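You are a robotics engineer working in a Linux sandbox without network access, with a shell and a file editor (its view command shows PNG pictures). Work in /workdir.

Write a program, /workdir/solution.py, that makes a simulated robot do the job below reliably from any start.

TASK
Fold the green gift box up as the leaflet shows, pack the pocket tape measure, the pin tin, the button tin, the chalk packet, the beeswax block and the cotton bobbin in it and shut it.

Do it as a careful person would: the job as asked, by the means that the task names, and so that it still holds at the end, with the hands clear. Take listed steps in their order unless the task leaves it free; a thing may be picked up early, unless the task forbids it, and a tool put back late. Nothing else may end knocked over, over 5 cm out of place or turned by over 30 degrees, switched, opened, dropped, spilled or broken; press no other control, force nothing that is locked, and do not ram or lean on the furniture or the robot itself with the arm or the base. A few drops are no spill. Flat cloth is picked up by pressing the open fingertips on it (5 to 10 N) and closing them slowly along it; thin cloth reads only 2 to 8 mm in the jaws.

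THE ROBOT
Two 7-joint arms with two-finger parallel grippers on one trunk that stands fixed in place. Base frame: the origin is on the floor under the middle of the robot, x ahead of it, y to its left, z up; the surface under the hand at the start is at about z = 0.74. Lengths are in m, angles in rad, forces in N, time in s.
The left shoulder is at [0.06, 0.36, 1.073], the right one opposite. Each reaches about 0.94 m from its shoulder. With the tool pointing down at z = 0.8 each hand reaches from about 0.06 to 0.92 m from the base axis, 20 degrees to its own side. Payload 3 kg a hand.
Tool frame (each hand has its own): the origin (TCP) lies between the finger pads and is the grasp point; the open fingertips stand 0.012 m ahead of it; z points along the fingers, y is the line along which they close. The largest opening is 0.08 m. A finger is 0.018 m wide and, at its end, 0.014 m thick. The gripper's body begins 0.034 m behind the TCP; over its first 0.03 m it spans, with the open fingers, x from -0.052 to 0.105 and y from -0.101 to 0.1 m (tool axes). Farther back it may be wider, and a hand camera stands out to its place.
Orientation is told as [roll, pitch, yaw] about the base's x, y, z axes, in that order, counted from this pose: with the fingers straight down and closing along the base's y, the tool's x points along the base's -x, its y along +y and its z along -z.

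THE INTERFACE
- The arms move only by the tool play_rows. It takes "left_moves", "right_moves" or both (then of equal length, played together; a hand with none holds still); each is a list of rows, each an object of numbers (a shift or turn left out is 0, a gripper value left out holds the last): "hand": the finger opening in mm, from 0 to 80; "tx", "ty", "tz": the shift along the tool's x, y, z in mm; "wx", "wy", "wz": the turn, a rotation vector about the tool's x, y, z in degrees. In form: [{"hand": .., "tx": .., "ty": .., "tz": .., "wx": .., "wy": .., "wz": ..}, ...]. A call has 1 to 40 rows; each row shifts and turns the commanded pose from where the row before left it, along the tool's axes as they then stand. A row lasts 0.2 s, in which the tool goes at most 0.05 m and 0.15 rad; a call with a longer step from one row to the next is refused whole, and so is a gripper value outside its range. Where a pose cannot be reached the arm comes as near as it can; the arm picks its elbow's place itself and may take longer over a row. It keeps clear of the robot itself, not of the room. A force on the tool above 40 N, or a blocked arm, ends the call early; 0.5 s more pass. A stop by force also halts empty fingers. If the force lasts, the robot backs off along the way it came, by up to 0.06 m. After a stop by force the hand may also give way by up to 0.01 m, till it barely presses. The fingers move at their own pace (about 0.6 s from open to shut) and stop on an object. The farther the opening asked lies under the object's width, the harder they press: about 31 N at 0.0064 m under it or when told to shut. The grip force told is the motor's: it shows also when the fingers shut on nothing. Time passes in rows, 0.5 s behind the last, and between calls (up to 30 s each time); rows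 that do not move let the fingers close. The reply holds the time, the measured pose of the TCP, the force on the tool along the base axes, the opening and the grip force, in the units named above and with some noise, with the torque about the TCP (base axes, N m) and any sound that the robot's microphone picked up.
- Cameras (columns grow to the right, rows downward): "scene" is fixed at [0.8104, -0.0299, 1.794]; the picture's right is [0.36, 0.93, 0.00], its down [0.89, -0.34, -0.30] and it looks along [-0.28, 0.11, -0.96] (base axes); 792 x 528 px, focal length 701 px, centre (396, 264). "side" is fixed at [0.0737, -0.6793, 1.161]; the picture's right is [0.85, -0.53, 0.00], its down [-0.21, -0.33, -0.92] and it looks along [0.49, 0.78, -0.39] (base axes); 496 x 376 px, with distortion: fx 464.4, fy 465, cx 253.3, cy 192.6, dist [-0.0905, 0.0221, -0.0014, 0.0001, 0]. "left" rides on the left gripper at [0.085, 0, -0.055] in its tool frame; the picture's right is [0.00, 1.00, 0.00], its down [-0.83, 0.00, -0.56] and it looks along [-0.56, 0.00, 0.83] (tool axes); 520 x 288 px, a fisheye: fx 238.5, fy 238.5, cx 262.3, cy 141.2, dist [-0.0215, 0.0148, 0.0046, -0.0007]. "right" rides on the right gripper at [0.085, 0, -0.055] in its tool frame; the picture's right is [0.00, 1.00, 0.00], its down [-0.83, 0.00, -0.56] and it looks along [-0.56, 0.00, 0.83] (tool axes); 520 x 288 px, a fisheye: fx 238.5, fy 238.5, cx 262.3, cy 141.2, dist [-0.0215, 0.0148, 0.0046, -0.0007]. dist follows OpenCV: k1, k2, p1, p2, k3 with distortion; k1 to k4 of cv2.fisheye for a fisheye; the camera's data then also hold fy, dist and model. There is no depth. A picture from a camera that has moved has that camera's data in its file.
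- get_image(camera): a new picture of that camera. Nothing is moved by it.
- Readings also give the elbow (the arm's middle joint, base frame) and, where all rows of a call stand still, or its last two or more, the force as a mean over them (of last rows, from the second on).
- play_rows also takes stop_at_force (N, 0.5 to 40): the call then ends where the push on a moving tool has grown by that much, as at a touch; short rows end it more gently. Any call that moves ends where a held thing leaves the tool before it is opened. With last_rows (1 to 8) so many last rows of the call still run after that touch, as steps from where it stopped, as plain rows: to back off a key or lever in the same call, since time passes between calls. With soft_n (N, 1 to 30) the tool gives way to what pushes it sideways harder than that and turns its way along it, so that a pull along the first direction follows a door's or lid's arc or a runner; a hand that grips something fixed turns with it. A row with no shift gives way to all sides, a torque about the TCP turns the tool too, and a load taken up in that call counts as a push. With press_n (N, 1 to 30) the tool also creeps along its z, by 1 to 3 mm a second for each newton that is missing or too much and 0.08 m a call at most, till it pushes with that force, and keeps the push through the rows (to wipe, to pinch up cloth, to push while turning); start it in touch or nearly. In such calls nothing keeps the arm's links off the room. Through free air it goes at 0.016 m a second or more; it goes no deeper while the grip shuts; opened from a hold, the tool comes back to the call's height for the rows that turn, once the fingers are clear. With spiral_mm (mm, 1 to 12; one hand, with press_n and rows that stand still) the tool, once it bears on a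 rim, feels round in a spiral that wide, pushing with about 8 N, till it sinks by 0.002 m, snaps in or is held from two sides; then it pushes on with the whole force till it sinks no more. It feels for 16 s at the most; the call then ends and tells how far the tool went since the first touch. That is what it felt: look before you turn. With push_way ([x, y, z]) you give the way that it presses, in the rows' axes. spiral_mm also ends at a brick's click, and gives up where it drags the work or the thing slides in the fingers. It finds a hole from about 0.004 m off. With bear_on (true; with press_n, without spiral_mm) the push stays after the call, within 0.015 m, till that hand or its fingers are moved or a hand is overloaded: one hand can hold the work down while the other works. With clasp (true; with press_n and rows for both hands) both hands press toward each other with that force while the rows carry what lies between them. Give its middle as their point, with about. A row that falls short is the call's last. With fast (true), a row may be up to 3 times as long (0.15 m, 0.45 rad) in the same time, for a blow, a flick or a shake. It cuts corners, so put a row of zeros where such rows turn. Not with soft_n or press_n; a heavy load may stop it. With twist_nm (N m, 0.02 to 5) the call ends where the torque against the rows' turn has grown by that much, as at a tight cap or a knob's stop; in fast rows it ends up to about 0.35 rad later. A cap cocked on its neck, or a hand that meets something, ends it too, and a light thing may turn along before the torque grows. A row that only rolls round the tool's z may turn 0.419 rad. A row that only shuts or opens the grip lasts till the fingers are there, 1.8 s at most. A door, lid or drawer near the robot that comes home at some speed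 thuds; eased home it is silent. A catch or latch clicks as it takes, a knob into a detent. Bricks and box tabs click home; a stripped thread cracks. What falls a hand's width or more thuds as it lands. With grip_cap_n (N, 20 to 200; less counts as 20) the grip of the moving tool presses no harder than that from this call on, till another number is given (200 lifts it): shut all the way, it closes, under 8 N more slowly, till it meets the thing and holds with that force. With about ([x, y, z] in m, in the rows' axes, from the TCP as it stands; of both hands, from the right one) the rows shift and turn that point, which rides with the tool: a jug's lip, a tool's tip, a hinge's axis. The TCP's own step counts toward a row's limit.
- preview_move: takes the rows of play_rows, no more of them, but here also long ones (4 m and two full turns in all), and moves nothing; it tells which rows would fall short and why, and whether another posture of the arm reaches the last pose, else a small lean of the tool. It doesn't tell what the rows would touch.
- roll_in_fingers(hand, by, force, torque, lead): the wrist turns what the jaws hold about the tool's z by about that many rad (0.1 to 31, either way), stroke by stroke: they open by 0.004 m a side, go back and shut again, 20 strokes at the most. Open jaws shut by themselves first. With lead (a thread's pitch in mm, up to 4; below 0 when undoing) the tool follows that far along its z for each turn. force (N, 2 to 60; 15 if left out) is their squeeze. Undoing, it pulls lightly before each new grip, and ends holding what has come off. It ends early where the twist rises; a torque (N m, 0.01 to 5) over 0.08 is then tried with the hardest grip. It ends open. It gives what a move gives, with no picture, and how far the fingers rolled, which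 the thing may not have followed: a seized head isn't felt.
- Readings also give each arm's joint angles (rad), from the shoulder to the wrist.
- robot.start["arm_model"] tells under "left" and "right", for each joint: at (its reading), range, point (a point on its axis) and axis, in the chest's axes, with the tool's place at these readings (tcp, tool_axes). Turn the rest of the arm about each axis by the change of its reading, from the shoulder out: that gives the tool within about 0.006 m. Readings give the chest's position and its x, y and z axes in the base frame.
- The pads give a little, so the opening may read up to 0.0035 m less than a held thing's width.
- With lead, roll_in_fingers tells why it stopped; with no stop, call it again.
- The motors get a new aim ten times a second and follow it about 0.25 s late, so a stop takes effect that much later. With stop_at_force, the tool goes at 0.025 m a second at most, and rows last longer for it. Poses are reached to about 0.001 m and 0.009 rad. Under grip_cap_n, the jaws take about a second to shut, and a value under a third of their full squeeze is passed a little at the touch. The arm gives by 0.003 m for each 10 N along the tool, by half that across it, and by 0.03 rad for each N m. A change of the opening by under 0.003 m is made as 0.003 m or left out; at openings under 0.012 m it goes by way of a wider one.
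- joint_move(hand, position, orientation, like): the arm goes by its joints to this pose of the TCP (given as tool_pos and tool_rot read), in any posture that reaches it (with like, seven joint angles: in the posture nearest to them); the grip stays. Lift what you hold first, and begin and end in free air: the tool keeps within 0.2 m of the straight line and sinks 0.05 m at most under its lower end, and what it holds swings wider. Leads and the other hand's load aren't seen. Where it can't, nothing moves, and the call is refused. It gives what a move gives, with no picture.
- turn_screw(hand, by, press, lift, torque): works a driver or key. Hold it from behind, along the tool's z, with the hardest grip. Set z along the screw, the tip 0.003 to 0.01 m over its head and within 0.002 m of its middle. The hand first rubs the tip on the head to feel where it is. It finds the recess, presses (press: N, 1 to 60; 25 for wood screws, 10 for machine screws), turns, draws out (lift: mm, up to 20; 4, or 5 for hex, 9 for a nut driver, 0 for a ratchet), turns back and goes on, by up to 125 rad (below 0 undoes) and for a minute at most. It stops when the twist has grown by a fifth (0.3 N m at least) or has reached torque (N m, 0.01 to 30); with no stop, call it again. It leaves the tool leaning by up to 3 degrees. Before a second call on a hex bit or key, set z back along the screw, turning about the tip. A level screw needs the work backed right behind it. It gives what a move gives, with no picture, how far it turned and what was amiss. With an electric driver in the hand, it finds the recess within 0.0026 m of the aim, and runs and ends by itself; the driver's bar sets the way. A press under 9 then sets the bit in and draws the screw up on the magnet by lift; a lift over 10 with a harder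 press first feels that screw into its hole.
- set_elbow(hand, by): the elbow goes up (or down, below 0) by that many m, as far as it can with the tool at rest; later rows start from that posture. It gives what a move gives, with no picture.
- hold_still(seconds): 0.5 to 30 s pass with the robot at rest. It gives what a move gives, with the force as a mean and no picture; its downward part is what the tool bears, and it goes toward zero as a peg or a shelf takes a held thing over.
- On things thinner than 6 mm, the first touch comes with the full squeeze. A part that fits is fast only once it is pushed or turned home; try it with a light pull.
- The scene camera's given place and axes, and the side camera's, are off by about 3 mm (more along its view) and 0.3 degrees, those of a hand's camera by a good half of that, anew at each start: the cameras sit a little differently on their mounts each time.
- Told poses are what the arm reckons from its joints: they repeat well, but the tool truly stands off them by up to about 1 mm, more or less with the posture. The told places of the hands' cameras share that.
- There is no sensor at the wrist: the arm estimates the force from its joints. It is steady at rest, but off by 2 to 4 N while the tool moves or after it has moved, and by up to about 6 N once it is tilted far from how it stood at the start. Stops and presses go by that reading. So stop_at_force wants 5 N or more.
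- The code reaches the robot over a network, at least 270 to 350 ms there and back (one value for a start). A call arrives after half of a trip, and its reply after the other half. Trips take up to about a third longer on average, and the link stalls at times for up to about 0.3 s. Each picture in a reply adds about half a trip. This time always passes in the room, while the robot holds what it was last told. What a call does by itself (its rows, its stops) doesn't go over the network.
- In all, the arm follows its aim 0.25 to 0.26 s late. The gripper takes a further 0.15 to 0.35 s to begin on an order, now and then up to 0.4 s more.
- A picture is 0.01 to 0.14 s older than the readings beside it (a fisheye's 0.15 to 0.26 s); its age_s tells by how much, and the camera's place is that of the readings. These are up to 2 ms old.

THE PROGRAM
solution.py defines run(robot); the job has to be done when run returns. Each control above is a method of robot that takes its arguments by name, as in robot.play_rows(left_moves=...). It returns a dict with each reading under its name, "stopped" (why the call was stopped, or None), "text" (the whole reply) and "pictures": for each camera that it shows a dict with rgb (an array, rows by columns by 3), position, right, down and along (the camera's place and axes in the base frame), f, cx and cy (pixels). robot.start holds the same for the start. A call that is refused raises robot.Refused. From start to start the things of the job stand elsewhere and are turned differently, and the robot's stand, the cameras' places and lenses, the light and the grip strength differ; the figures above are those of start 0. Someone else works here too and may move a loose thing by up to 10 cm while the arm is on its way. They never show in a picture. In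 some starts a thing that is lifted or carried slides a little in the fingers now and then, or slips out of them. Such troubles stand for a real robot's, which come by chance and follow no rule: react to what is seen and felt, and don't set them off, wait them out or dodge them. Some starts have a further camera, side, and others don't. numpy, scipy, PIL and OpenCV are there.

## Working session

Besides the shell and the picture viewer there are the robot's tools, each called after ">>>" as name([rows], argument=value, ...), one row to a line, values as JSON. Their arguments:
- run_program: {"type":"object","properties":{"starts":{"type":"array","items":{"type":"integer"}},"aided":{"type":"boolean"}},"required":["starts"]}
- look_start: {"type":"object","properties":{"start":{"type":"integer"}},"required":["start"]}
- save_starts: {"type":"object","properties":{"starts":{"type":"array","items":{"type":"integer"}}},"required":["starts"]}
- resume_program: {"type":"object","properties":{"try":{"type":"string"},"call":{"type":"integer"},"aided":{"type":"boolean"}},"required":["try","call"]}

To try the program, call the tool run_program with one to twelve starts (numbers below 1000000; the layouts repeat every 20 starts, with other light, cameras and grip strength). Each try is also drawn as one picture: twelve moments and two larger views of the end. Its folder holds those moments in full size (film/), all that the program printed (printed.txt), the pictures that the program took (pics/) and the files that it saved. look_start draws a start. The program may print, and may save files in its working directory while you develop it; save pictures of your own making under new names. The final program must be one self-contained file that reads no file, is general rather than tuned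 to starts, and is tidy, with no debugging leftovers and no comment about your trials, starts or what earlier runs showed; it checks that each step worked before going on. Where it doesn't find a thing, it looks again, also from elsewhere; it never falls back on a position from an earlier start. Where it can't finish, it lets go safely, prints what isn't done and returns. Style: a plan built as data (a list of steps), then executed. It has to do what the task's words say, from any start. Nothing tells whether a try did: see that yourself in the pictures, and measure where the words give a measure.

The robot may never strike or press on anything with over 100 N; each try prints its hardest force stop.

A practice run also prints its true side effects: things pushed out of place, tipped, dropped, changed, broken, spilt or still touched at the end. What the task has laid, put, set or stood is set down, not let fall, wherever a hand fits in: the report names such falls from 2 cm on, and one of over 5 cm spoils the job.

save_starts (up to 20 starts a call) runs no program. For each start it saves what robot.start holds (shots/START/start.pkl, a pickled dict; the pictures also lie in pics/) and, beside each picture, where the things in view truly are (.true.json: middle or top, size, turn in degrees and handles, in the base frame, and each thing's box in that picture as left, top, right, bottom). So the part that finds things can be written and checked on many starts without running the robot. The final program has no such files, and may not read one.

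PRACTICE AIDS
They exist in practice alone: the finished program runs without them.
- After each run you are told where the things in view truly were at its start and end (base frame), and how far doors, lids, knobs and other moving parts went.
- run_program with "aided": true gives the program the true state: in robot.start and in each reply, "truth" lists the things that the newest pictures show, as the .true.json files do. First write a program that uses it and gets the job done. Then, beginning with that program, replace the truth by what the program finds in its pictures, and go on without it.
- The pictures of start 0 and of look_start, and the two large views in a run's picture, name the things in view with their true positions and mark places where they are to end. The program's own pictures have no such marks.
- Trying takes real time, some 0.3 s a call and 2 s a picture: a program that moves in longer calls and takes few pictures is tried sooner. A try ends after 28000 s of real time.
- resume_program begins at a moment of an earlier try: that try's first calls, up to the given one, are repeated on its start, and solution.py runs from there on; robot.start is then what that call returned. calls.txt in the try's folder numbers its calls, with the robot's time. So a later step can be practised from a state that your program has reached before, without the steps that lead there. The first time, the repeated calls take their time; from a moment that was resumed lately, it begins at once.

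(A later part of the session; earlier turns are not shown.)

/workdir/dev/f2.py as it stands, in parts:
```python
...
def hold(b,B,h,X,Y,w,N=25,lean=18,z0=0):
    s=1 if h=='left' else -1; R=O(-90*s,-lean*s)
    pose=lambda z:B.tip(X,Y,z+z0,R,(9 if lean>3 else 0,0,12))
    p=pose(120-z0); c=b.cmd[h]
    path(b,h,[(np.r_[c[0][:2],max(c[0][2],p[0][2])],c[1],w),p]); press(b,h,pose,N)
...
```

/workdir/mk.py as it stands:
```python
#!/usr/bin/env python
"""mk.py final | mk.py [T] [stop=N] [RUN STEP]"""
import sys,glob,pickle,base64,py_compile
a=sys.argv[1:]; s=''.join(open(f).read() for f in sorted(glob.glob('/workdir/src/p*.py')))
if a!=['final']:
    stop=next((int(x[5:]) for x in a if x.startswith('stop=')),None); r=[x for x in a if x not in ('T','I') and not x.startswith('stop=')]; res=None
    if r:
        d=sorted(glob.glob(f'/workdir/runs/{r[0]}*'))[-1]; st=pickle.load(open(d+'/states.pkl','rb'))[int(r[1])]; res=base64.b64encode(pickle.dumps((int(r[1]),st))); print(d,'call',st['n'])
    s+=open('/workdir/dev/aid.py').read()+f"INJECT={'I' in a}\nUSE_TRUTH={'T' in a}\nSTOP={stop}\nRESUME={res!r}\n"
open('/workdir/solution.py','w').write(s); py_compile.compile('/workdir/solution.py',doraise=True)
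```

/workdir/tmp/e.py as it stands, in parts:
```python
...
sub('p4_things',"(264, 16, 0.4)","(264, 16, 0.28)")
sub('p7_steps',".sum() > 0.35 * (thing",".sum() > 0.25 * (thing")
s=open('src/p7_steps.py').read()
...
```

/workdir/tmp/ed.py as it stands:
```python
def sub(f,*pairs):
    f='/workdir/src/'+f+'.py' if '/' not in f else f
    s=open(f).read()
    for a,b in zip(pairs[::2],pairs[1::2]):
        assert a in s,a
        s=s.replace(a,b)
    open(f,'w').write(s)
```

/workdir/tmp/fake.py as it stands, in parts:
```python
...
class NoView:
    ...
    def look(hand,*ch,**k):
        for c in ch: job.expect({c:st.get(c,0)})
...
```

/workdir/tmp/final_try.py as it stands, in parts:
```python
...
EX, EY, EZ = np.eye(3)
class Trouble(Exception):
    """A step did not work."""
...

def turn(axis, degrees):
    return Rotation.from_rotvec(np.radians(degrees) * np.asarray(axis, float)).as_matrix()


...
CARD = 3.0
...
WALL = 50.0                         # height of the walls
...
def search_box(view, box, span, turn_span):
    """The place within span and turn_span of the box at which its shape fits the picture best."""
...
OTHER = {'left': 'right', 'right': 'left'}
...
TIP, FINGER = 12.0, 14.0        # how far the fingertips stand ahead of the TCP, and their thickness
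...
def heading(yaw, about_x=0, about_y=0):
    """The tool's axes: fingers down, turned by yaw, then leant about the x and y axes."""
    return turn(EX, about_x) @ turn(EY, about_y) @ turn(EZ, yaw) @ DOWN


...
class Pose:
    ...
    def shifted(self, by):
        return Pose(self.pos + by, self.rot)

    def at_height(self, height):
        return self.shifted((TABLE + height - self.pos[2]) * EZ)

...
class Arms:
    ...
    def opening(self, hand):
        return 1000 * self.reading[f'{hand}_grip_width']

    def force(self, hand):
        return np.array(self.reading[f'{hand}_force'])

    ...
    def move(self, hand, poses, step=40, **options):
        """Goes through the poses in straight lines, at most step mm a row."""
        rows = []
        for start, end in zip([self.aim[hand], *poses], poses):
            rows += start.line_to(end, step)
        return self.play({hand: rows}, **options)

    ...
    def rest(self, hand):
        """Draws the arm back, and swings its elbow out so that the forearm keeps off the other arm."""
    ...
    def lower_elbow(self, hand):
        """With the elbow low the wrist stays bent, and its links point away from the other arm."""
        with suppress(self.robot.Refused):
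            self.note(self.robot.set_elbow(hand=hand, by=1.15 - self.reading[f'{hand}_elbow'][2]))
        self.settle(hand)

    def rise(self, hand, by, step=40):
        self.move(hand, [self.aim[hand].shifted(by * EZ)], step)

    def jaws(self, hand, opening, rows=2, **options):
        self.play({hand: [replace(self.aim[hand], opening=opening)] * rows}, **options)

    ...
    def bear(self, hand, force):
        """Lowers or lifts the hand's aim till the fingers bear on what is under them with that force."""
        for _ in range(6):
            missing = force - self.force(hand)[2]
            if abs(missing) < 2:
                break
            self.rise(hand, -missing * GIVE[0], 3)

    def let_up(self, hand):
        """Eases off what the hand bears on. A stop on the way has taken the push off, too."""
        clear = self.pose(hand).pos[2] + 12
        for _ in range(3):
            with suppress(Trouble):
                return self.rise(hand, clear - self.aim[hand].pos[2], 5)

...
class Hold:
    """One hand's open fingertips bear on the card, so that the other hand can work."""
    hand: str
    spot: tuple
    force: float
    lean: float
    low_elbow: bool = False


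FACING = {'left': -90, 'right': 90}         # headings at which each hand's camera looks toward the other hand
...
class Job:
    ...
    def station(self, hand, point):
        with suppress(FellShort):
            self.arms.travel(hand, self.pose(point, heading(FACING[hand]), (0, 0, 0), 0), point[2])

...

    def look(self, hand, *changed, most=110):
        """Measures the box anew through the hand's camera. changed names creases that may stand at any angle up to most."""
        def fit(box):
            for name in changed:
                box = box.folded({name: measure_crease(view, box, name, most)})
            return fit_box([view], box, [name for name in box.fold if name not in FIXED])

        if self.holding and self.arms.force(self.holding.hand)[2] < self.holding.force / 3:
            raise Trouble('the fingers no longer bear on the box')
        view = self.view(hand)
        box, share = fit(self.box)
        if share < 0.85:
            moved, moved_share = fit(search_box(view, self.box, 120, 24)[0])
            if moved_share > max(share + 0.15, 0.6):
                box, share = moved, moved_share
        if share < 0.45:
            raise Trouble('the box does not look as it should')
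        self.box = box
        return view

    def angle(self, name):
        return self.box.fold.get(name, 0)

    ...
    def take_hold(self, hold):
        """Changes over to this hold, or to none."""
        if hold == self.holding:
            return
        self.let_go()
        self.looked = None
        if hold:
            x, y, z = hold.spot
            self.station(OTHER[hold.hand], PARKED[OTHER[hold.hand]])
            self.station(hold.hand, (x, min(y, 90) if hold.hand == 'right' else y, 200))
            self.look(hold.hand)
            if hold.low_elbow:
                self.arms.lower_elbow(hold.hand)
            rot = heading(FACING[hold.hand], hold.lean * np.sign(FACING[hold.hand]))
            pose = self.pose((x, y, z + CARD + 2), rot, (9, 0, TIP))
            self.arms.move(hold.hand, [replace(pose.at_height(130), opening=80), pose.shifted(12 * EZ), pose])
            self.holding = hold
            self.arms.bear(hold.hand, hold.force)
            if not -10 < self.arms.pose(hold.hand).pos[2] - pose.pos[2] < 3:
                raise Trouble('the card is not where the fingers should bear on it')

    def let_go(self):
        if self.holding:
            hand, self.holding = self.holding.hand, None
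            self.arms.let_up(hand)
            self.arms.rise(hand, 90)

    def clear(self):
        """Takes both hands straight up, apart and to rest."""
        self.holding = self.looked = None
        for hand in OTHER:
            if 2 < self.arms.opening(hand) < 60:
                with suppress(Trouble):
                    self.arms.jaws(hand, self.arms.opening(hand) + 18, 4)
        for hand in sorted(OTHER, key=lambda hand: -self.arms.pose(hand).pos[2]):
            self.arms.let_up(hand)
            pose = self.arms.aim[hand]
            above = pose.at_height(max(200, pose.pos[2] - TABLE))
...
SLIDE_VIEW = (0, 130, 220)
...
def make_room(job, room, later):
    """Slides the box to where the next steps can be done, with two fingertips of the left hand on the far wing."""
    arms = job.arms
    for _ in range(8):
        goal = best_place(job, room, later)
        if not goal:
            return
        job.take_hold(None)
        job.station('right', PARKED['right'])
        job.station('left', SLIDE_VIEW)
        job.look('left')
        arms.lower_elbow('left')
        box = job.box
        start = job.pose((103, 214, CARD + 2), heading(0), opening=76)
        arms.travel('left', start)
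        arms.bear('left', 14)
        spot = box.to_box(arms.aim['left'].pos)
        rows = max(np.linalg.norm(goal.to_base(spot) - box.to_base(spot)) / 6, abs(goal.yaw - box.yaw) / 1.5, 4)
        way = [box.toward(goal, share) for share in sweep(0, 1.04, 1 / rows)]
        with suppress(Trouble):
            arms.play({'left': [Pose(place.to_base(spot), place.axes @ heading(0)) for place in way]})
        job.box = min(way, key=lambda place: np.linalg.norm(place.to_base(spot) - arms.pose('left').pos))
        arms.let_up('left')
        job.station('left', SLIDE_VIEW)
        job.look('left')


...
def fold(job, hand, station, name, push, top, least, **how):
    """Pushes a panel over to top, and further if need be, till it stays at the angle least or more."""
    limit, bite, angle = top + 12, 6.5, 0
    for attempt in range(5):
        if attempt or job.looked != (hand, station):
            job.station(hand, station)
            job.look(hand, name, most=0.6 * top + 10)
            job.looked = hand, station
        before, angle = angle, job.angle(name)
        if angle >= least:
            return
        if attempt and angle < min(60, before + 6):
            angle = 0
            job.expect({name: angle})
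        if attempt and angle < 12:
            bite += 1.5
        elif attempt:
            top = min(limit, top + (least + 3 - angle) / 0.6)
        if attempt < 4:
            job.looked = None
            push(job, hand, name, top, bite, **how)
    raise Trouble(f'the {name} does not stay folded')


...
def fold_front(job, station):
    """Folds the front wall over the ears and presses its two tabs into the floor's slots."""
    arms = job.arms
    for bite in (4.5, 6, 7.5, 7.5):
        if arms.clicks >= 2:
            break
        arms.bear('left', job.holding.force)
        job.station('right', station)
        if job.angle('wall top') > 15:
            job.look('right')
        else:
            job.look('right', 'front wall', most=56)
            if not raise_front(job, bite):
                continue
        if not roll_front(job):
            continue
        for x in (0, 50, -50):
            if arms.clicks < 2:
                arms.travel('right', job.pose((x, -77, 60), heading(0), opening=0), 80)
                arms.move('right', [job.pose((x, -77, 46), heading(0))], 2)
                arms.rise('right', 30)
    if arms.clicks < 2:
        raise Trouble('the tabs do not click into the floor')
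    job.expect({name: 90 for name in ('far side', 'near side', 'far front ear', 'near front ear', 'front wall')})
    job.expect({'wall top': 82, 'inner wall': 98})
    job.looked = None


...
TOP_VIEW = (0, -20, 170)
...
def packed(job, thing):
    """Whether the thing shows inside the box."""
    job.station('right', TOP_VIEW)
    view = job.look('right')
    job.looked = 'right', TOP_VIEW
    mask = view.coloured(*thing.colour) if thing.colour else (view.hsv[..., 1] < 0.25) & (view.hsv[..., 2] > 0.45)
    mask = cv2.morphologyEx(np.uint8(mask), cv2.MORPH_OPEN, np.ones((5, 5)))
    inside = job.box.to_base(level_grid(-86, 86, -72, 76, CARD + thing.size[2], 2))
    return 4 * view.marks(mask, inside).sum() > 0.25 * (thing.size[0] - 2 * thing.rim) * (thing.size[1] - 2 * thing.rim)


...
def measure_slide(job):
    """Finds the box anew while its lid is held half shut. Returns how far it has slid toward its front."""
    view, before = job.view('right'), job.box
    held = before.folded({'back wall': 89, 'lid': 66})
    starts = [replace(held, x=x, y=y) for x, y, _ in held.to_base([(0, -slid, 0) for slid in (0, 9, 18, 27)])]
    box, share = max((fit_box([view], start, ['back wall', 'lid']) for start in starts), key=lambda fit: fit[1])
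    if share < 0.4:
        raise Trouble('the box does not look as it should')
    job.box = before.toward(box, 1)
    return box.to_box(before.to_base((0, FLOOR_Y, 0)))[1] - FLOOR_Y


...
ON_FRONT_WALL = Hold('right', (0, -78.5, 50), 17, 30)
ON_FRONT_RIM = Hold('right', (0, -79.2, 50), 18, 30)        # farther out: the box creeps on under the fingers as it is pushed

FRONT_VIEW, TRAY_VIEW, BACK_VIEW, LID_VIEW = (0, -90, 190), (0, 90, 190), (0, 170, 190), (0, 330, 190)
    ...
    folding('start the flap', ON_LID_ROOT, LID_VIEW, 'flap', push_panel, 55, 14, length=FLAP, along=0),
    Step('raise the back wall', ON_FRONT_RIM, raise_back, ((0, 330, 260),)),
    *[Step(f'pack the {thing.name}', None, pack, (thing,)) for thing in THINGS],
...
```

```bash
cd /workdir && cat tmp/fake.py && cat tmp/ed.py && sed -n 1,60p src/p2_model.py
```

```text
"""kinematic dry run: which poses are out of reach, smallest hand gap"""
exec(open('tmp/lib.py').read())
sys.path.insert(0,'dev'); sys.path.insert(0,'tmp'); import kin, geo, sw
ST=pickle.load(open('shots/11/start.pkl','rb')); ARM={h:kin.Arm(ST,h) for h in OTHER}
Arms.bear=lambda *a:None
class Fake:
    Refused=RuntimeError
    def __init__(s,gaps): s.start=ST; s.r={**ST,'text':'heard: click, click','stopped':None}; s.q={h:np.array(ST[h+'_joint angles']) for h in OTHER}; s.bad={}; s.what=''; s.gaps=gaps; s.n=0; s.info={}; s.rows=0
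    def upd(s,h):
        s.r[h+'_joint angles']=s.q[h].copy(); s.r[h+'_elbow']=ARM[h].fk(s.q[h])[2][3]
    def joint_move(s,hand,position,orientation,like):
        R=Rotation.from_euler('xyz',orientation).as_matrix()@DOWN
        s.q[hand],e=ARM[hand].ik(np.array(like),np.array(position),R); assert e<1e-3,e
        s.r[hand+'_tool_pos']=np.array(position); s.r[hand+'_tool_rot']=orientation; s.upd(hand); s.info.setdefault(s.what,{}).setdefault('jm',[]).append(hand[0]); return dict(s.r)
    def play_rows(s,**kw):
        s.n+=1; rows={h:kw.get(h+'_moves',[]) for h in OTHER}; s.rows+=max(map(len,rows.values()))
        for h in OTHER:
            p=np.array(s.r[h+'_tool_pos']); R=Rotation.from_euler('xyz',s.r[h+'_tool_rot']).as_matrix()@DOWN
            for k,r in enumerate(rows[h]):
                assert np.linalg.norm([r['tx'],r['ty'],r['tz']])<=50 and np.linalg.norm([r['wx'],r['wy'],r['wz']])<8.5
                p=p+R@[r['tx'],r['ty'],r['tz']]/1000; R=R@turn([r['wx'],r['wy'],r['wz']],1)
                if 'hand' in r: s.r[h+'_grip_width']=max(r['hand'],getattr(s,'width',6))/1000
                if k%2==1 or k==len(rows[h])-1:
                    s.q[h],e=ARM[h].ik(s.q[h],p,R,12)
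                    if e>0.003: s.bad[s.what+' '+h[0]]=max(s.bad.get(s.what+' '+h[0],0),round(e*1000))
                    I=s.info.setdefault(s.what,{}); I.setdefault(h,[]).append(sw.swivel(h,s.q[h])[0])
                    I.setdefault('lim'+h[0],[]).append(np.minimum(s.q[h]-ARM[h].rng[:,0],ARM[h].rng[:,1]-s.q[h]))
                    I.setdefault('g',[]).append(kin.gap(ARM['left'].caps(s.q['left']),ARM['right'].caps(s.q['right']))[0]*1000)
                    if s.gaps:
                        o=OTHER[h]; po=np.array(s.r[o+'_tool_pos'])
                        if np.linalg.norm(p-po)<0.3:
                            g=geo.handgap(p*1000,R,s.r[h+'_grip_width']*1000,po*1000,Rotation.from_euler('xyz',s.r[o+'_tool_rot']).as_matrix()@DOWN,s.r[o+'_grip_width']*1000)
                            if g[0]<28: s.bad[s.what+' gap']=min(s.bad.get(s.what+' gap',(99,)),g)
            s.r[h+'_tool_pos']=p; s.r[h+'_tool_rot']=Rotation.from_matrix(R@DOWN).as_euler('xyz'); s.upd(h)
        return dict(s.r)
    def set_elbow(s,hand,by):
        import fam
        p,R,P,A=ARM[hand].fk(s.q[hand]); F=[q for q in fam.family(s.q[hand],p,R) if sw.swivel(hand,q)[0]>0]
        s.q[hand]=min(F,key=lambda q:abs(ARM[hand].fk(q)[2][3][2]-P[3][2]-by)); s.upd(hand); return dict(s.r)
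    def hold_still(s,**k): return dict(s.r)
THR=110
measure_slide=lambda j:6; covered=lambda j:True
class NoView:
    is_card=None
    def marks(s,*a): return np.zeros(3)
def dry(x,y,yaw,gaps=False):
    f=Fake(gaps); job=Job(f); job.box=Box(x,y,yaw); st={}
    def look(hand,*ch,**k):
        for c in ch: job.expect({c:st.get(c,0)})
    job.look=look; job.view=lambda c:NoView()
    job.station('left',PARKED['left']); job.station('right',PARKED['right'])
    for n,step in enumerate(PLAN):
        f.what=str(n)
        if step.action is survey: continue
        try:
            eo=job.arms.left_elbow_out(); f.info.setdefault(f.what,{})['eo']=round(eo)
            if eo<THR or eo>290 and step.hold!=job.holding: job.take_hold(None); job.arms.rest('left')
            job.take_hold(step.hold)
            if step.action is make_room:
                job.take_hold(None); job.station('right',PARKED['right']); job.station('left',SLIDE_VIEW); job.arms.lower_elbow('left'); job.arms.travel('left',job.pose((103, 214, CARD + 2), heading(0), opening=76)); job.station('left',SLIDE_VIEW)
            elif step.action is fold:
                h,sta,name,push,top,least=step.arguments; job.station(h,sta); push(job,h,name,top,6.5,**step.options); job.station(h,sta); st[name]=0.58*top-3; job.expect(st)
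            elif step.action is raise_back:
                n=[0]
                def lk(hand,*c,**k): job.expect({'back wall':43*n[0]}); n[0]=1
                job.look=lk; step.action(job,*step.arguments); job.look=lambda *a,**k:None
            elif step.action is pack:
                th=step.arguments[0]; f.width=th.size[1]; job.arms.travel('right',Pose(np.array([550,-150,760.]),heading(45),th.size[1])); put(job,th,th.size[1]); f.width=6; job.station('right',TOP_VIEW)
            elif step.action is fold_front:
                job.arms.clicks=0; f.r['text']=''; 
                try: step.action(job,*step.arguments)
                except Trouble: pass
            else: step.action(job,*step.arguments)
        except Trouble as t: f.bad[step.what+' T']=str(t)
    o=[]
    for k,I in f.info.items():
        o.append(f"{k}:eo{I.get('eo')}"+''.join(f" {h[0]}{min(I[h]):.0f}..{max(I[h]):.0f}"+(lambda m:f'(q{m.argmin()+1} {m.min():.2f})' if m.min()<0.1 else '')(np.min(I['lim'+h[0]],0)) for h in OTHER if h in I)+(f" g{min(I['g']):.0f}" if 'g' in I and min(I['g'])<60 else '')+(' JM'+''.join(I['jm']) if 'jm' in I else ''))
    return f.bad,' | '.join(o)
if __name__=='__main__':
    a=list(map(float,sys.argv[1:]))
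    for i in range(0,len(a),3): print(a[i:i+3],*dry(*a[i:i+3],gaps=len(a)==3),sep='\n')
def sub(f,*pairs):
    f='/workdir/src/'+f+'.py' if '/' not in f else f
    s=open(f).read()
    for a,b in zip(pairs[::2],pairs[1::2]):
        assert a in s,a
        s=s.replace(a,b)
    open(f,'w').write(s)
# ---------------------------------------------------------------- the box

CARD = 3.0
FLOOR_X, FLOOR_Y = 91.5, 81.6       # creases round the floor
WALL = 50.0                         # height of the walls
EAR_Y = 78.4                        # creases of the ears
LID_X, LID_Y, FLAP_Y = 87.2, 131.7, 284.5
WING, FLAP, FRONT = 41.8, 43.0, 104.5       # lengths from crease to free edge


@dataclass
class Panel:
    parent: str
    hinge: tuple        # a point of the crease in the flat blank
    out: tuple          # the way in which the panel leaves the crease
    outline: list       # anticlockwise


def make_panels():
    def across(*half):
        return list(half) + [(-x, y) for x, y in reversed(half)]

    panels = {
        'floor': Panel(None, (0, 0), (0, 1), across((FLOOR_X, -FLOOR_Y), (FLOOR_X, FLOOR_Y))),
        'front wall': Panel('floor', (0, -FLOOR_Y), (0, -1), across((92, -131.5), (92, -FLOOR_Y))),
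        'wall top': Panel('front wall', (0, -131.5), (0, -1), across((88, -138.2), (88, -131.5))),
        'inner wall': Panel('wall top', (0, -138.2), (0, -1), across((86, -186.1), (88, -138.2))),
        'back wall': Panel('floor', (0, FLOOR_Y), (0, 1), across((92, FLOOR_Y), (92, LID_Y))),
        'lid': Panel('back wall', (0, LID_Y), (0, 1), across((LID_X, LID_Y), (LID_X, FLAP_Y))),
        'flap': Panel('lid', (0, FLAP_Y), (0, 1), across((80.5, FLAP_Y), (77.3, 309), (69.3, 327.5))),
    }
    for s, side in ((1, 'far'), (-1, 'near')):
        def mirrored(*points):
            return [(s * x, y) for x, y in points[::s]]

        wall = f'{side} side'
        panels[wall] = Panel('floor', (s * FLOOR_X, 0), (s, 0), mirrored(
            (FLOOR_X, -EAR_Y), (141.5, -EAR_Y), (141.5, EAR_Y), (FLOOR_X, EAR_Y)))
        panels[f'{side} front ear'] = Panel(wall, (0, -EAR_Y), (0, -1), mirrored(
            (94.5, -137.3), (129.5, -137.3), (139.5, -119), (139.5, -EAR_Y), (94.5, -EAR_Y)))
        panels[f'{side} back ear'] = Panel(wall, (0, EAR_Y), (0, 1), mirrored(
            (94.5, EAR_Y), (139.5, EAR_Y), (139.5, 118), (129.5, 136.4), (94.5, 136.4)))
        panels[f'{side} wing'] = Panel('lid', (s * LID_X, 0), (s, 0), mirrored(
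            (LID_X, 138.5), (107, 149), (120.7, 168), (129, 191), (129, 263.2), (LID_X, 279.2)))
    return panels


PANELS = make_panels()


@dataclass
class Box:
    """Where the box stands and how far each crease is folded."""
    x: float
    y: float
    yaw: float
    fold: dict = field(default_factory=dict)

    @property
    def axes(self):
```

```bash
cd /workdir && cat > tmp/e91.py <<'EOF'
exec(open('tmp/ed.py').read())
sub('p1_base','''def turn(axis, degrees):''','''class NotFound(Trouble):
    """A picture does not show the box as it should be."""


def turn(axis, degrees):''')
sub('p6_job',
'''    """One hand's open fingertips bear on the card, so that the other hand can work."""
    hand: str
    spot: tuple
    force: float
    lean: float
    low_elbow: bool = False
''','''    """One hand keeps the box still for the other: its open fingertips bear on a spot or, with no force given, grip it."""
    hand: str
    spot: tuple
    force: float = 0
    lean: float = 0
    low_elbow: bool = False
''',
'''    def look(self, hand, *changed, most=110):''','''    def look(self, hand, *changed, most=110, span=120):''',
'''        if self.holding and self.arms.force(self.holding.hand)[2] < self.holding.force / 3:
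''','''        if self.holding and self.holding.force and self.arms.force(self.holding.hand)[2] < self.holding.force / 3:
''',
'''search_box(view, self.box, 120, 24)''','''search_box(view, self.box, span, 24)''',
'''            raise Trouble('the box does not look as it should')
        self.box = box
        return view
''','''            raise NotFound('the box does not look as it should')
        self.box = box
        return view

    def inspect(self, hand, point, *changed, most=110):
        """Looks at the box from a station. If it has moved or does not show, it is first sought from farther off."""
        before = self.box
        self.station(hand, point)
        with suppress(NotFound):
            view = self.look(hand, *changed, most=most)
            if np.hypot(self.box.x - before.x, self.box.y - before.y) < 20:
                return view
        self.station(hand, np.add(point, (0, -140 * np.sign(FACING[hand]), 70)))
        with suppress(NotFound):
            self.look(hand, *changed, most=most, span=180)
        self.station(hand, point)
        return self.look(hand, *changed, most=most)
''',
'''            self.station(hold.hand, (x, min(y, 90) if hold.hand == 'right' else y, 200))
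            self.look(hold.hand)
            if hold.low_elbow:
                self.arms.lower_elbow(hold.hand)
            rot = heading(FACING[hold.hand], hold.lean * np.sign(FACING[hold.hand]))
            pose = self.pose((x, y, z + CARD + 2), rot, (9, 0, TIP))
            self.arms.move(hold.hand, [replace(pose.at_height(130), opening=80), pose.shifted(12 * EZ), pose])
            self.holding = hold
            self.arms.bear(hold.hand, hold.force)
            if not -10 < self.arms.pose(hold.hand).pos[2] - pose.pos[2] < 3:
                raise Trouble('the card is not where the fingers should bear on it')

    def let_go(self):
        if self.holding:
            hand, self.holding = self.holding.hand, None
            self.arms.let_up(hand)
            self.arms.rise(hand, 90)

    def clear(self):
        """Takes both hands straight up, apart and to rest."""
        self.holding = self.looked = None
        for hand in OTHER:
            if 2 < self.arms.opening(hand) < 60:
                with suppress(Trouble):
                    self.arms.jaws(hand, self.arms.opening(hand) + 18, 4)
        for hand in sorted(OTHER, key=lambda hand: -self.arms.pose(hand).pos[2]):
            self.arms.let_up(hand)
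''','''            self.inspect(hold.hand, (x, min(y, 90) if hold.hand == 'right' else y, 200))
            if hold.low_elbow:
                self.arms.lower_elbow(hold.hand)
            (self.bear_on if hold.force else self.grip_wall)(hold)

    def bear_on(self, hold):
        rot = heading(FACING[hold.hand], hold.lean * np.sign(FACING[hold.hand]))
        pose = self.pose(hold.spot + (CARD + 2) * EZ, rot, (9, 0, TIP))
        self.arms.move(hold.hand, [replace(pose.at_height(130), opening=80), pose.shifted(12 * EZ), pose])
        self.holding = hold
        self.arms.bear(hold.hand, hold.force)
        if not -10 < self.arms.pose(hold.hand).pos[2] - pose.pos[2] < 3:
            raise Trouble('the card is not where the fingers should bear on it')

    def grip_wall(self, hold):
        pose = self.pose(hold.spot, heading(0))
        self.arms.move(hold.hand, [replace(pose.at_height(130), opening=40), pose.at_height(WALL + TIP + 12)])
        if self.arms.move(hold.hand, [pose], 5, stop_at_force=10):
            raise Trouble('the fingers do not pass the wall')
        self.holding = hold
        self.arms.jaws(hold.hand, 0, 7)
        if not 4 < self.arms.opening(hold.hand) < 12:
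            raise Trouble('the wall is not between the jaws')

    def let_go(self):
        if self.holding:
            hold, self.holding = self.holding, None
            if not hold.force:
                self.arms.jaws(hold.hand, 30, 4)
            self.arms.let_up(hold.hand)
            self.arms.rise(hold.hand, 90)

    def clear(self):
        """Takes both hands straight up, apart and to rest: the higher one first, but one that grips the box last."""
        gripping = self.holding and not self.holding.force and self.holding.hand
        self.holding = self.looked = None
        for hand in sorted(OTHER, key=lambda hand: (hand == gripping, -self.arms.pose(hand).pos[2])):
            if 2 < self.arms.opening(hand) < 60:
                with suppress(Trouble):
                    self.arms.jaws(hand, self.arms.opening(hand) + 18, 4)
            self.arms.let_up(hand)
''',
'''            x, y, z = hold.spot
            self.station(OTHER''','''            x, y, _ = hold.spot
            self.station(OTHER''')
sub('p7_steps',
'''        job.station('left', SLIDE_VIEW)
        job.look('left')
''','''        job.inspect('left', SLIDE_VIEW)
''',
'''            job.station(hand, station)
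            job.look(hand, name, most=0.6 * top + 10)
''','''            job.inspect(hand, station, name, most=0.6 * top + 10)
''',
'''        job.station('right', station)
        if job.angle('wall top') > 15:
            job.look('right')
        else:
            job.look('right', 'front wall', most=56)
''','''        if job.angle('wall top') > 15:
            job.inspect('right', station)
        else:
            job.inspect('right', station, 'front wall', most=56)
''',
'''    job.station(hand, station)
    job.look(hand, 'back wall', 'flap')
    for bite''','''    job.inspect(hand, station, 'back wall', 'flap')
    for bite''',
'''        job.station(hand, station)
        job.look(hand, 'back wall', 'flap')
''','''        job.inspect(hand, station, 'back wall', 'flap')
''',
'''    job.station('right', TOP_VIEW)
    view = job.look('right')
''','''    view = job.inspect('right', TOP_VIEW)
''',
'''    if share < 0.4:
        raise Trouble(''','''    if share < 0.4:
        raise NotFound(''')
sub('p8_plan',
'''ON_FRONT_RIM = Hold('right', (0, -79.2, 50), 18, 30)        # farther out: the box creeps on under the fingers as it is pushed
''','''BY_FRONT_WALL = Hold('right', (0, -77.5, 16))
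''','ON_FRONT_RIM, raise_back','BY_FRONT_WALL, raise_back')
EOF
python tmp/e91.py && grep -n "job.look(\|self.look(" src/*.py && ./mk.py final && python tmp/fake.py 480 120 0 && python tmp/fake.py 440 200 8
```

```text
src/p6_job.py:69:            view = self.look(hand, *changed, most=most)
src/p6_job.py:74:            self.look(hand, *changed, most=most, span=180)
src/p6_job.py:76:        return self.look(hand, *changed, most=most)
[480.0, 120.0, 0.0]
{'10 gap': (15, 'body', 'black'), '12 gap': (16, 'black', 'body')}
:eoNone l0..1 r-2..1 | 1:eo6 l3..80 r1..1 JMl | 2:eo309 l20..91 r1..13 JMl | 3:eo188 r-1..13 | 4:eo188 l22..33 r2..16 | 5:eo172 r12..28 | 6:eo172 r7..15 | 7:eo172 r-5..14(q7 0.03) | 8:eo172 l25..25 r2..11 | 9:eo172 l17..81 r1..2 | 10:eo310 l7..92(q1 0.05) r1..21 g31 JMl | 11:eo112 l23..91(q2 0.08) r-3..20 g32 | 12:eo320 r16..20 g28 | 13:eo320 l36..91(q2 0.08) r16..22 g45 JMl | 14:eo189 l-10..36 g44 | 15:eo-54 l-18..71 r6..22 g49 JMl | 16:eo194 r4..16 | 17:eo194 r5..19 | 18:eo194 r6..19 | 19:eo194 r7..23 | 20:eo194 r8..24 | 21:eo194 r9..19 | 22:eo194 l-20..47(q1 0.06) r11..34
[440.0, 200.0, 8.0]
{'10 gap': (15, 'body', 'black'), '12 gap': (16, 'black', 'body')}
:eoNone l-0..7 r-3..3 | 1:eo39 l8..79 r3..3 JMl | 2:eo316 l23..88 r3..17 JMl | 3:eo182 r2..13 | 4:eo182 l23..40 r5..18 | 5:eo180 r13..29 | 6:eo180 r6..15 | 7:eo180 r-3..16 | 8:eo180 l23..24 r6..16 | 9:eo181 l25..81 r5..6 | 10:eo318 l-17..90 r6..26 g31 JMl | 11:eo-87 l-21..90 r3..26 g32 JMl | 12:eo323 r-157..27 g28 | 13:eo323 l40..90 r21..28 g45 JMl | 14:eo219 l-17..43 g44 | 15:eo-72 l-18..72 r9..28 g49 JMl | 16:eo216 r5..19 | 17:eo216 r6..23 | 18:eo216 r6..23 | 19:eo216 r7..27 | 20:eo216 r8..28 | 21:eo216 r9..25 | 22:eo216 l-21..46(q1 0.00) r17..38
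```

```bash
cd /workdir && ls runs | tail -14; for r in runs/090*; do echo $r $(grep -E "^15 " $r/log.txt); done
```

```text
089_start293
089_start296
090_start400
090_start401
090_start403
090_start406
090_start409
090_start410
090_start412
090_start413
090_start415
090_start416
090_start417
090_start419
runs/090_start400 15 raise the back wall call 251 t647 514,141,8
runs/090_start401 15 raise the back wall call 240 t630 505,100,1
runs/090_start403 15 raise the back wall call 284 t761 507,122,-4
runs/090_start406 15 raise the back wall call 263 t665 437,145,3
runs/090_start409 15 raise the back wall call 231 t608 487,139,-1
runs/090_start410 15 raise the back wall call 242 t649 442,144,-1
runs/090_start412 15 raise the back wall call 207 t566 505,113,5
runs/090_start413 15 raise the back wall call 271 t706 544,141,9
runs/090_start415 15 raise the back wall call 219 t598 558,72,2
runs/090_start416 15 raise the back wall call 268 t700 454,159,5
runs/090_start417 15 raise the back wall call 207 t555 442,154,-4
runs/090_start419 15 raise the back wall call 197 t510 455,146,3
```

```bash
cd /workdir && rm -rf tmp/src_091 && cp -r src tmp/src_091 && ./mk.py I
```

```text
(no output)
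```

>>> run_program(starts=[422,424,425,426,427,428,429,431,432,434,436,438], aided=true)

```text
start 422: the program ran to its end; ended at 1094 s after 442 calls; force stops 2, the hardest at 40 N; side effects: none; picture: runs/091_start422/film.png
truly, at the start (base frame, m): green gift box middle [0.576, 0.108, 0.741], turned 1.0 degrees; pocket tape measure middle [0.693, -0.276, 0.749], turned 45.0 degrees; green gift box inside top [0.576, 0.11, 0.743], turned 1.0 degrees; pin tin middle [0.445, -0.156, 0.748], turned 139.0 degrees; button tin middle [0.591, -0.237, 0.749], turned -126.0 degrees; chalk packet middle [0.522, -0.208, 0.748], turned -87.0 degrees; beeswax block middle [0.703, -0.094, 0.749], turned -169.0 degrees; cotton bobbin middle [0.497, -0.316, 0.749], turned -149.0 degrees; green gift box left side middle [0.46, 0.107, 0.741], turned to 0.0 degrees (shut 90.0, open 0.0); green gift box left front ear middle [0.461, 0.0, 0.741], turned to -0.0 degrees (shut 90.0, open 0.0); green gift box front wall middle [0.578, 0.001, 0.741], turned to -0.0 degrees (shut 90.0, open 0.0); green gift box wall top middle [0.578, -0.027, 0.741], turned to -0.0 degrees (shut 90.0, open 0.0); green gift box left back ear middle [0.459, 0.213, 0.741], turned to 0.0 degrees (shut 90.0, open 0.0); green gift box inner wall middle [0.578, -0.055, 0.741], turned to -0.0 degrees (shut 90.0, open 0.0); green gift box back wall middle [0.575, 0.215, 0.741], turned to -0.0 degrees (shut 90.0, open 0.0); green gift box right side middle [0.693, 0.109, 0.741], turned to 0.0 degrees (shut 90.0, open 0.0)
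truly, at the end (base frame, m): green gift box middle [0.491, 0.113, 0.741], turned 4.0 degrees; pocket tape measure middle [0.442, 0.078, 0.752], turned 50.0 degrees; green gift box inside top [0.491, 0.115, 0.743], turned 4.0 degrees; pin tin middle [0.429, 0.146, 0.751], turned -86.0 degrees; button tin middle [0.545, 0.085, 0.752], turned -149.0 degrees; chalk packet middle [0.544, 0.153, 0.751], turned -86.0 degrees; beeswax block middle [0.485, 0.153, 0.752], turned -86.0 degrees; cotton bobbin middle [0.493, 0.09, 0.752], turned -146.0 degrees; green gift box wall top middle [0.497, 0.035, 0.792], turned to 82.8 degrees (shut 90.0, open 0.0); green gift box front wall middle [0.497, 0.031, 0.767], turned to 89.5 degrees (shut 90.0, open 0.0); green gift box inner wall middle [0.497, 0.038, 0.768], turned to 97.3 degrees (shut 90.0, open 0.0); green gift box lid flap middle [0.496, 0.042, 0.766], turned to 84.3 degrees (shut 90.0, open 0.0); green gift box left front ear middle [0.435, 0.03, 0.767], turned to 89.6 degrees (shut 90.0, open 0.0); green gift box right front ear middle [0.559, 0.039, 0.767], turned to 89.6 degrees (shut 90.0, open 0.0); green gift box lid middle [0.491, 0.12, 0.789], turned to 94.3 degrees (shut 90.0, open 0.0); green gift box left lid wing middle [0.407, 0.111, 0.77], turned to 98.0 degrees (shut 90.0, open 0.0)
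truly, parts that move: green gift box left side turns from 90 (shut) to 0 (open) degrees: 0 at the start, 0 to 140.2 on the way, 89.5 at the end; green gift box left front ear turns from 90 (shut) to 0 (open) degrees: -0 at the start, -8.4 to 140.4 on the way, 89.6 at the end; green gift box front wall turns from 90 (shut) to 0 (open) degrees: -0 at the start, -0 to 91.2 on the way, 89.5 at the end; green gift box wall top turns from 90 (shut) to 0 (open) degrees: -0 at the start, -0 to 97.1 on the way, 82.8 at the end; green gift box left back ear turns from 90 (shut) to 0 (open) degrees: 0 at the start, -8.6 to 146 on the way, 89.7 at the end; green gift box inner wall turns from 90 (shut) to 0 (open) degrees: -0 at the start, -0 to 105.1 on the way, 97.3 at the end; green gift box back wall turns from 90 (shut) to 0 (open) degrees: -0 at the start, -0.6 to 90.5 on the way, 87.6 at the end; green gift box right side turns from 90 (shut) to 0 (open) degrees: 0 at the start, 0 to 140.5 on the way, 89.5 at the end
crease the near wing: stopped in row 13 (right hand): the force on the tool passed its limit at 40 N (the read
start the flap: stopped in row 5 (left hand): the force on the tool passed its limit at 40 N (the readings are
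raise the back wall: test exception at call 286 row 9
done

start 424: the program ran to its end; ended at 996 s after 389 calls; force stops 0; side effects: none; picture: runs/091_start424/film.png
truly, at the start (base frame, m): green gift box middle [0.505, 0.113, 0.741], turned -20.0 degrees; pocket tape measure middle [0.377, -0.201, 0.749], turned -119.0 degrees; green gift box inside top [0.505, 0.114, 0.743], turned -20.0 degrees; pin tin middle [0.681, -0.375, 0.748], turned -20.0 degrees; button tin middle [0.495, -0.259, 0.749], turned -167.0 degrees; chalk packet middle [0.603, -0.255, 0.748], turned -126.0 degrees; beeswax block middle [0.451, -0.399, 0.749], turned 111.0 degrees; cotton bobbin middle [0.535, -0.14, 0.749], turned 131.0 degrees; green gift box left front ear middle [0.359, 0.052, 0.741], turned to -0.0 degrees (shut 90.0, open 0.0); green gift box front wall middle [0.468, 0.012, 0.741], turned to -0.0 degrees (shut 90.0, open 0.0); green gift box wall top middle [0.459, -0.014, 0.741], turned to -0.0 degrees (shut 90.0, open 0.0); green gift box inner wall middle [0.449, -0.041, 0.741], turned to -0.0 degrees (shut 90.0, open 0.0); green gift box left side middle [0.395, 0.153, 0.741], turned to 0.0 degrees (shut 90.0, open 0.0); green gift box right front ear middle [0.577, -0.028, 0.741], turned to -0.0 degrees (shut 90.0, open 0.0); green gift box right side middle [0.614, 0.073, 0.741], turned to 0.0 degrees (shut 90.0, open 0.0); green gift box left back ear middle [0.432, 0.252, 0.741], turned to 0.0 degrees (shut 90.0, open 0.0)
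truly, at the end (base frame, m): green gift box middle [0.493, 0.101, 0.741], turned -1.0 degrees; pocket tape measure middle [0.441, 0.065, 0.752], turned -116.0 degrees; green gift box inside top [0.493, 0.103, 0.743], turned -1.0 degrees; pin tin middle [0.435, 0.14, 0.751], turned 89.0 degrees; button tin middle [0.545, 0.069, 0.752], turned -158.0 degrees; chalk packet middle [0.549, 0.138, 0.751], turned -92.0 degrees; beeswax block middle [0.491, 0.143, 0.752], turned -91.0 degrees; cotton bobbin middle [0.493, 0.081, 0.752], turned 126.0 degrees; green gift box wall top middle [0.492, 0.022, 0.792], turned to 84.2 degrees (shut 90.0, open 0.0); green gift box front wall middle [0.492, 0.019, 0.767], turned to 89.5 degrees (shut 90.0, open 0.0); green gift box inner wall middle [0.492, 0.026, 0.768], turned to 95.0 degrees (shut 90.0, open 0.0); green gift box lid flap middle [0.492, 0.031, 0.766], turned to 85.4 degrees (shut 90.0, open 0.0); green gift box right front ear middle [0.554, 0.021, 0.767], turned to 89.6 degrees (shut 90.0, open 0.0); green gift box left front ear middle [0.43, 0.023, 0.767], turned to 89.6 degrees (shut 90.0, open 0.0); green gift box lid middle [0.493, 0.108, 0.789], turned to 94.3 degrees (shut 90.0, open 0.0); green gift box left lid wing middle [0.41, 0.107, 0.77], turned to 99.8 degrees (shut 90.0, open 0.0)
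truly, parts that move: green gift box left front ear turns from 90 (shut) to 0 (open) degrees: -0 at the start, -6.7 to 140.5 on the way, 89.6 at the end; green gift box front wall turns from 90 (shut) to 0 (open) degrees: -0 at the start, -0 to 90.8 on the way, 89.5 at the end; green gift box wall top turns from 90 (shut) to 0 (open) degrees: -0 at the start, -0 to 97.1 on the way, 84.2 at the end; green gift box inner wall turns from 90 (shut) to 0 (open) degrees: -0 at the start, -0 to 103.8 on the way, 95 at the end; green gift box left side turns from 90 (shut) to 0 (open) degrees: 0 at the start, 0 to 139.3 on the way, 89.6 at the end; green gift box right front ear turns from 90 (shut) to 0 (open) degrees: -0 at the start, -10.6 to 138.5 on the way, 89.6 at the end; green gift box right side turns from 90 (shut) to 0 (open) degrees: 0 at the start, 0 to 141.2 on the way, 89.6 at the end; green gift box left back ear turns from 90 (shut) to 0 (open) degrees: 0 at the start, -6.8 to 145.8 on the way, 89.7 at the end
raise the back wall: test exception at call 232 row 12
done

start 425: the program ran to its end; ended at 1057 s after 431 calls; force stops 1, the hardest at 40 N; side effects: none; picture: runs/091_start425/film.png
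truly, at the start (base frame, m): green gift box middle [0.588, 0.19, 0.741], turned -24.0 degrees; pocket tape measure middle [0.598, -0.141, 0.749], turned -120.0 degrees; green gift box inside top [0.589, 0.192, 0.743], turned -24.0 degrees; pin tin middle [0.531, -0.336, 0.748], turned 17.0 degrees; button tin middle [0.805, -0.175, 0.749], turned -117.0 degrees; chalk packet middle [0.804, -0.089, 0.748], turned -71.0 degrees; beeswax block middle [0.726, 0.011, 0.749], turned -131.0 degrees; cotton bobbin middle [0.64, -0.227, 0.749], turned -21.0 degrees; green gift box front wall middle [0.544, 0.093, 0.741], turned to -0.0 degrees (shut 90.0, open 0.0); green gift box wall top middle [0.532, 0.067, 0.741], turned to -0.0 degrees (shut 90.0, open 0.0); green gift box left front ear middle [0.437, 0.14, 0.741], turned to -0.0 degrees (shut 90.0, open 0.0); green gift box inner wall middle [0.521, 0.042, 0.741], turned to -0.0 degrees (shut 90.0, open 0.0); green gift box left side middle [0.482, 0.238, 0.741], turned to 0.0 degrees (shut 90.0, open 0.0); green gift box right front ear middle [0.65, 0.044, 0.741], turned to -0.0 degrees (shut 90.0, open 0.0); green gift box right side middle [0.694, 0.142, 0.741], turned to 0.0 degrees (shut 90.0, open 0.0); green gift box back wall middle [0.632, 0.288, 0.741], turned to -0.0 degrees (shut 90.0, open 0.0)
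truly, at the end (base frame, m): green gift box middle [0.527, 0.103, 0.741], turned -3.0 degrees; pocket tape measure middle [0.474, 0.076, 0.752], turned -114.0 degrees; green gift box inside top [0.527, 0.105, 0.743], turned -3.0 degrees; pin tin middle [0.472, 0.145, 0.751], turned 87.0 degrees; button tin middle [0.579, 0.067, 0.752], turned -117.0 degrees; chalk packet middle [0.586, 0.138, 0.751], turned -93.0 degrees; beeswax block middle [0.528, 0.144, 0.752], turned -93.0 degrees; cotton bobbin middle [0.528, 0.085, 0.752], turned -17.0 degrees; green gift box wall top middle [0.523, 0.025, 0.792], turned to 85.9 degrees (shut 90.0, open 0.0); green gift box front wall middle [0.522, 0.022, 0.767], turned to 89.4 degrees (shut 90.0, open 0.0); green gift box inner wall middle [0.523, 0.029, 0.767], turned to 93.2 degrees (shut 90.0, open 0.0); green gift box lid flap middle [0.523, 0.033, 0.765], turned to 85.3 degrees (shut 90.0, open 0.0); green gift box right front ear middle [0.585, 0.021, 0.767], turned to 89.6 degrees (shut 90.0, open 0.0); green gift box left front ear middle [0.46, 0.029, 0.767], turned to 89.6 degrees (shut 90.0, open 0.0); green gift box lid middle [0.527, 0.11, 0.789], turned to 94.5 degrees (shut 90.0, open 0.0); green gift box right lid wing middle [0.614, 0.103, 0.769], turned to 90.8 degrees (shut 90.0, open 0.0)
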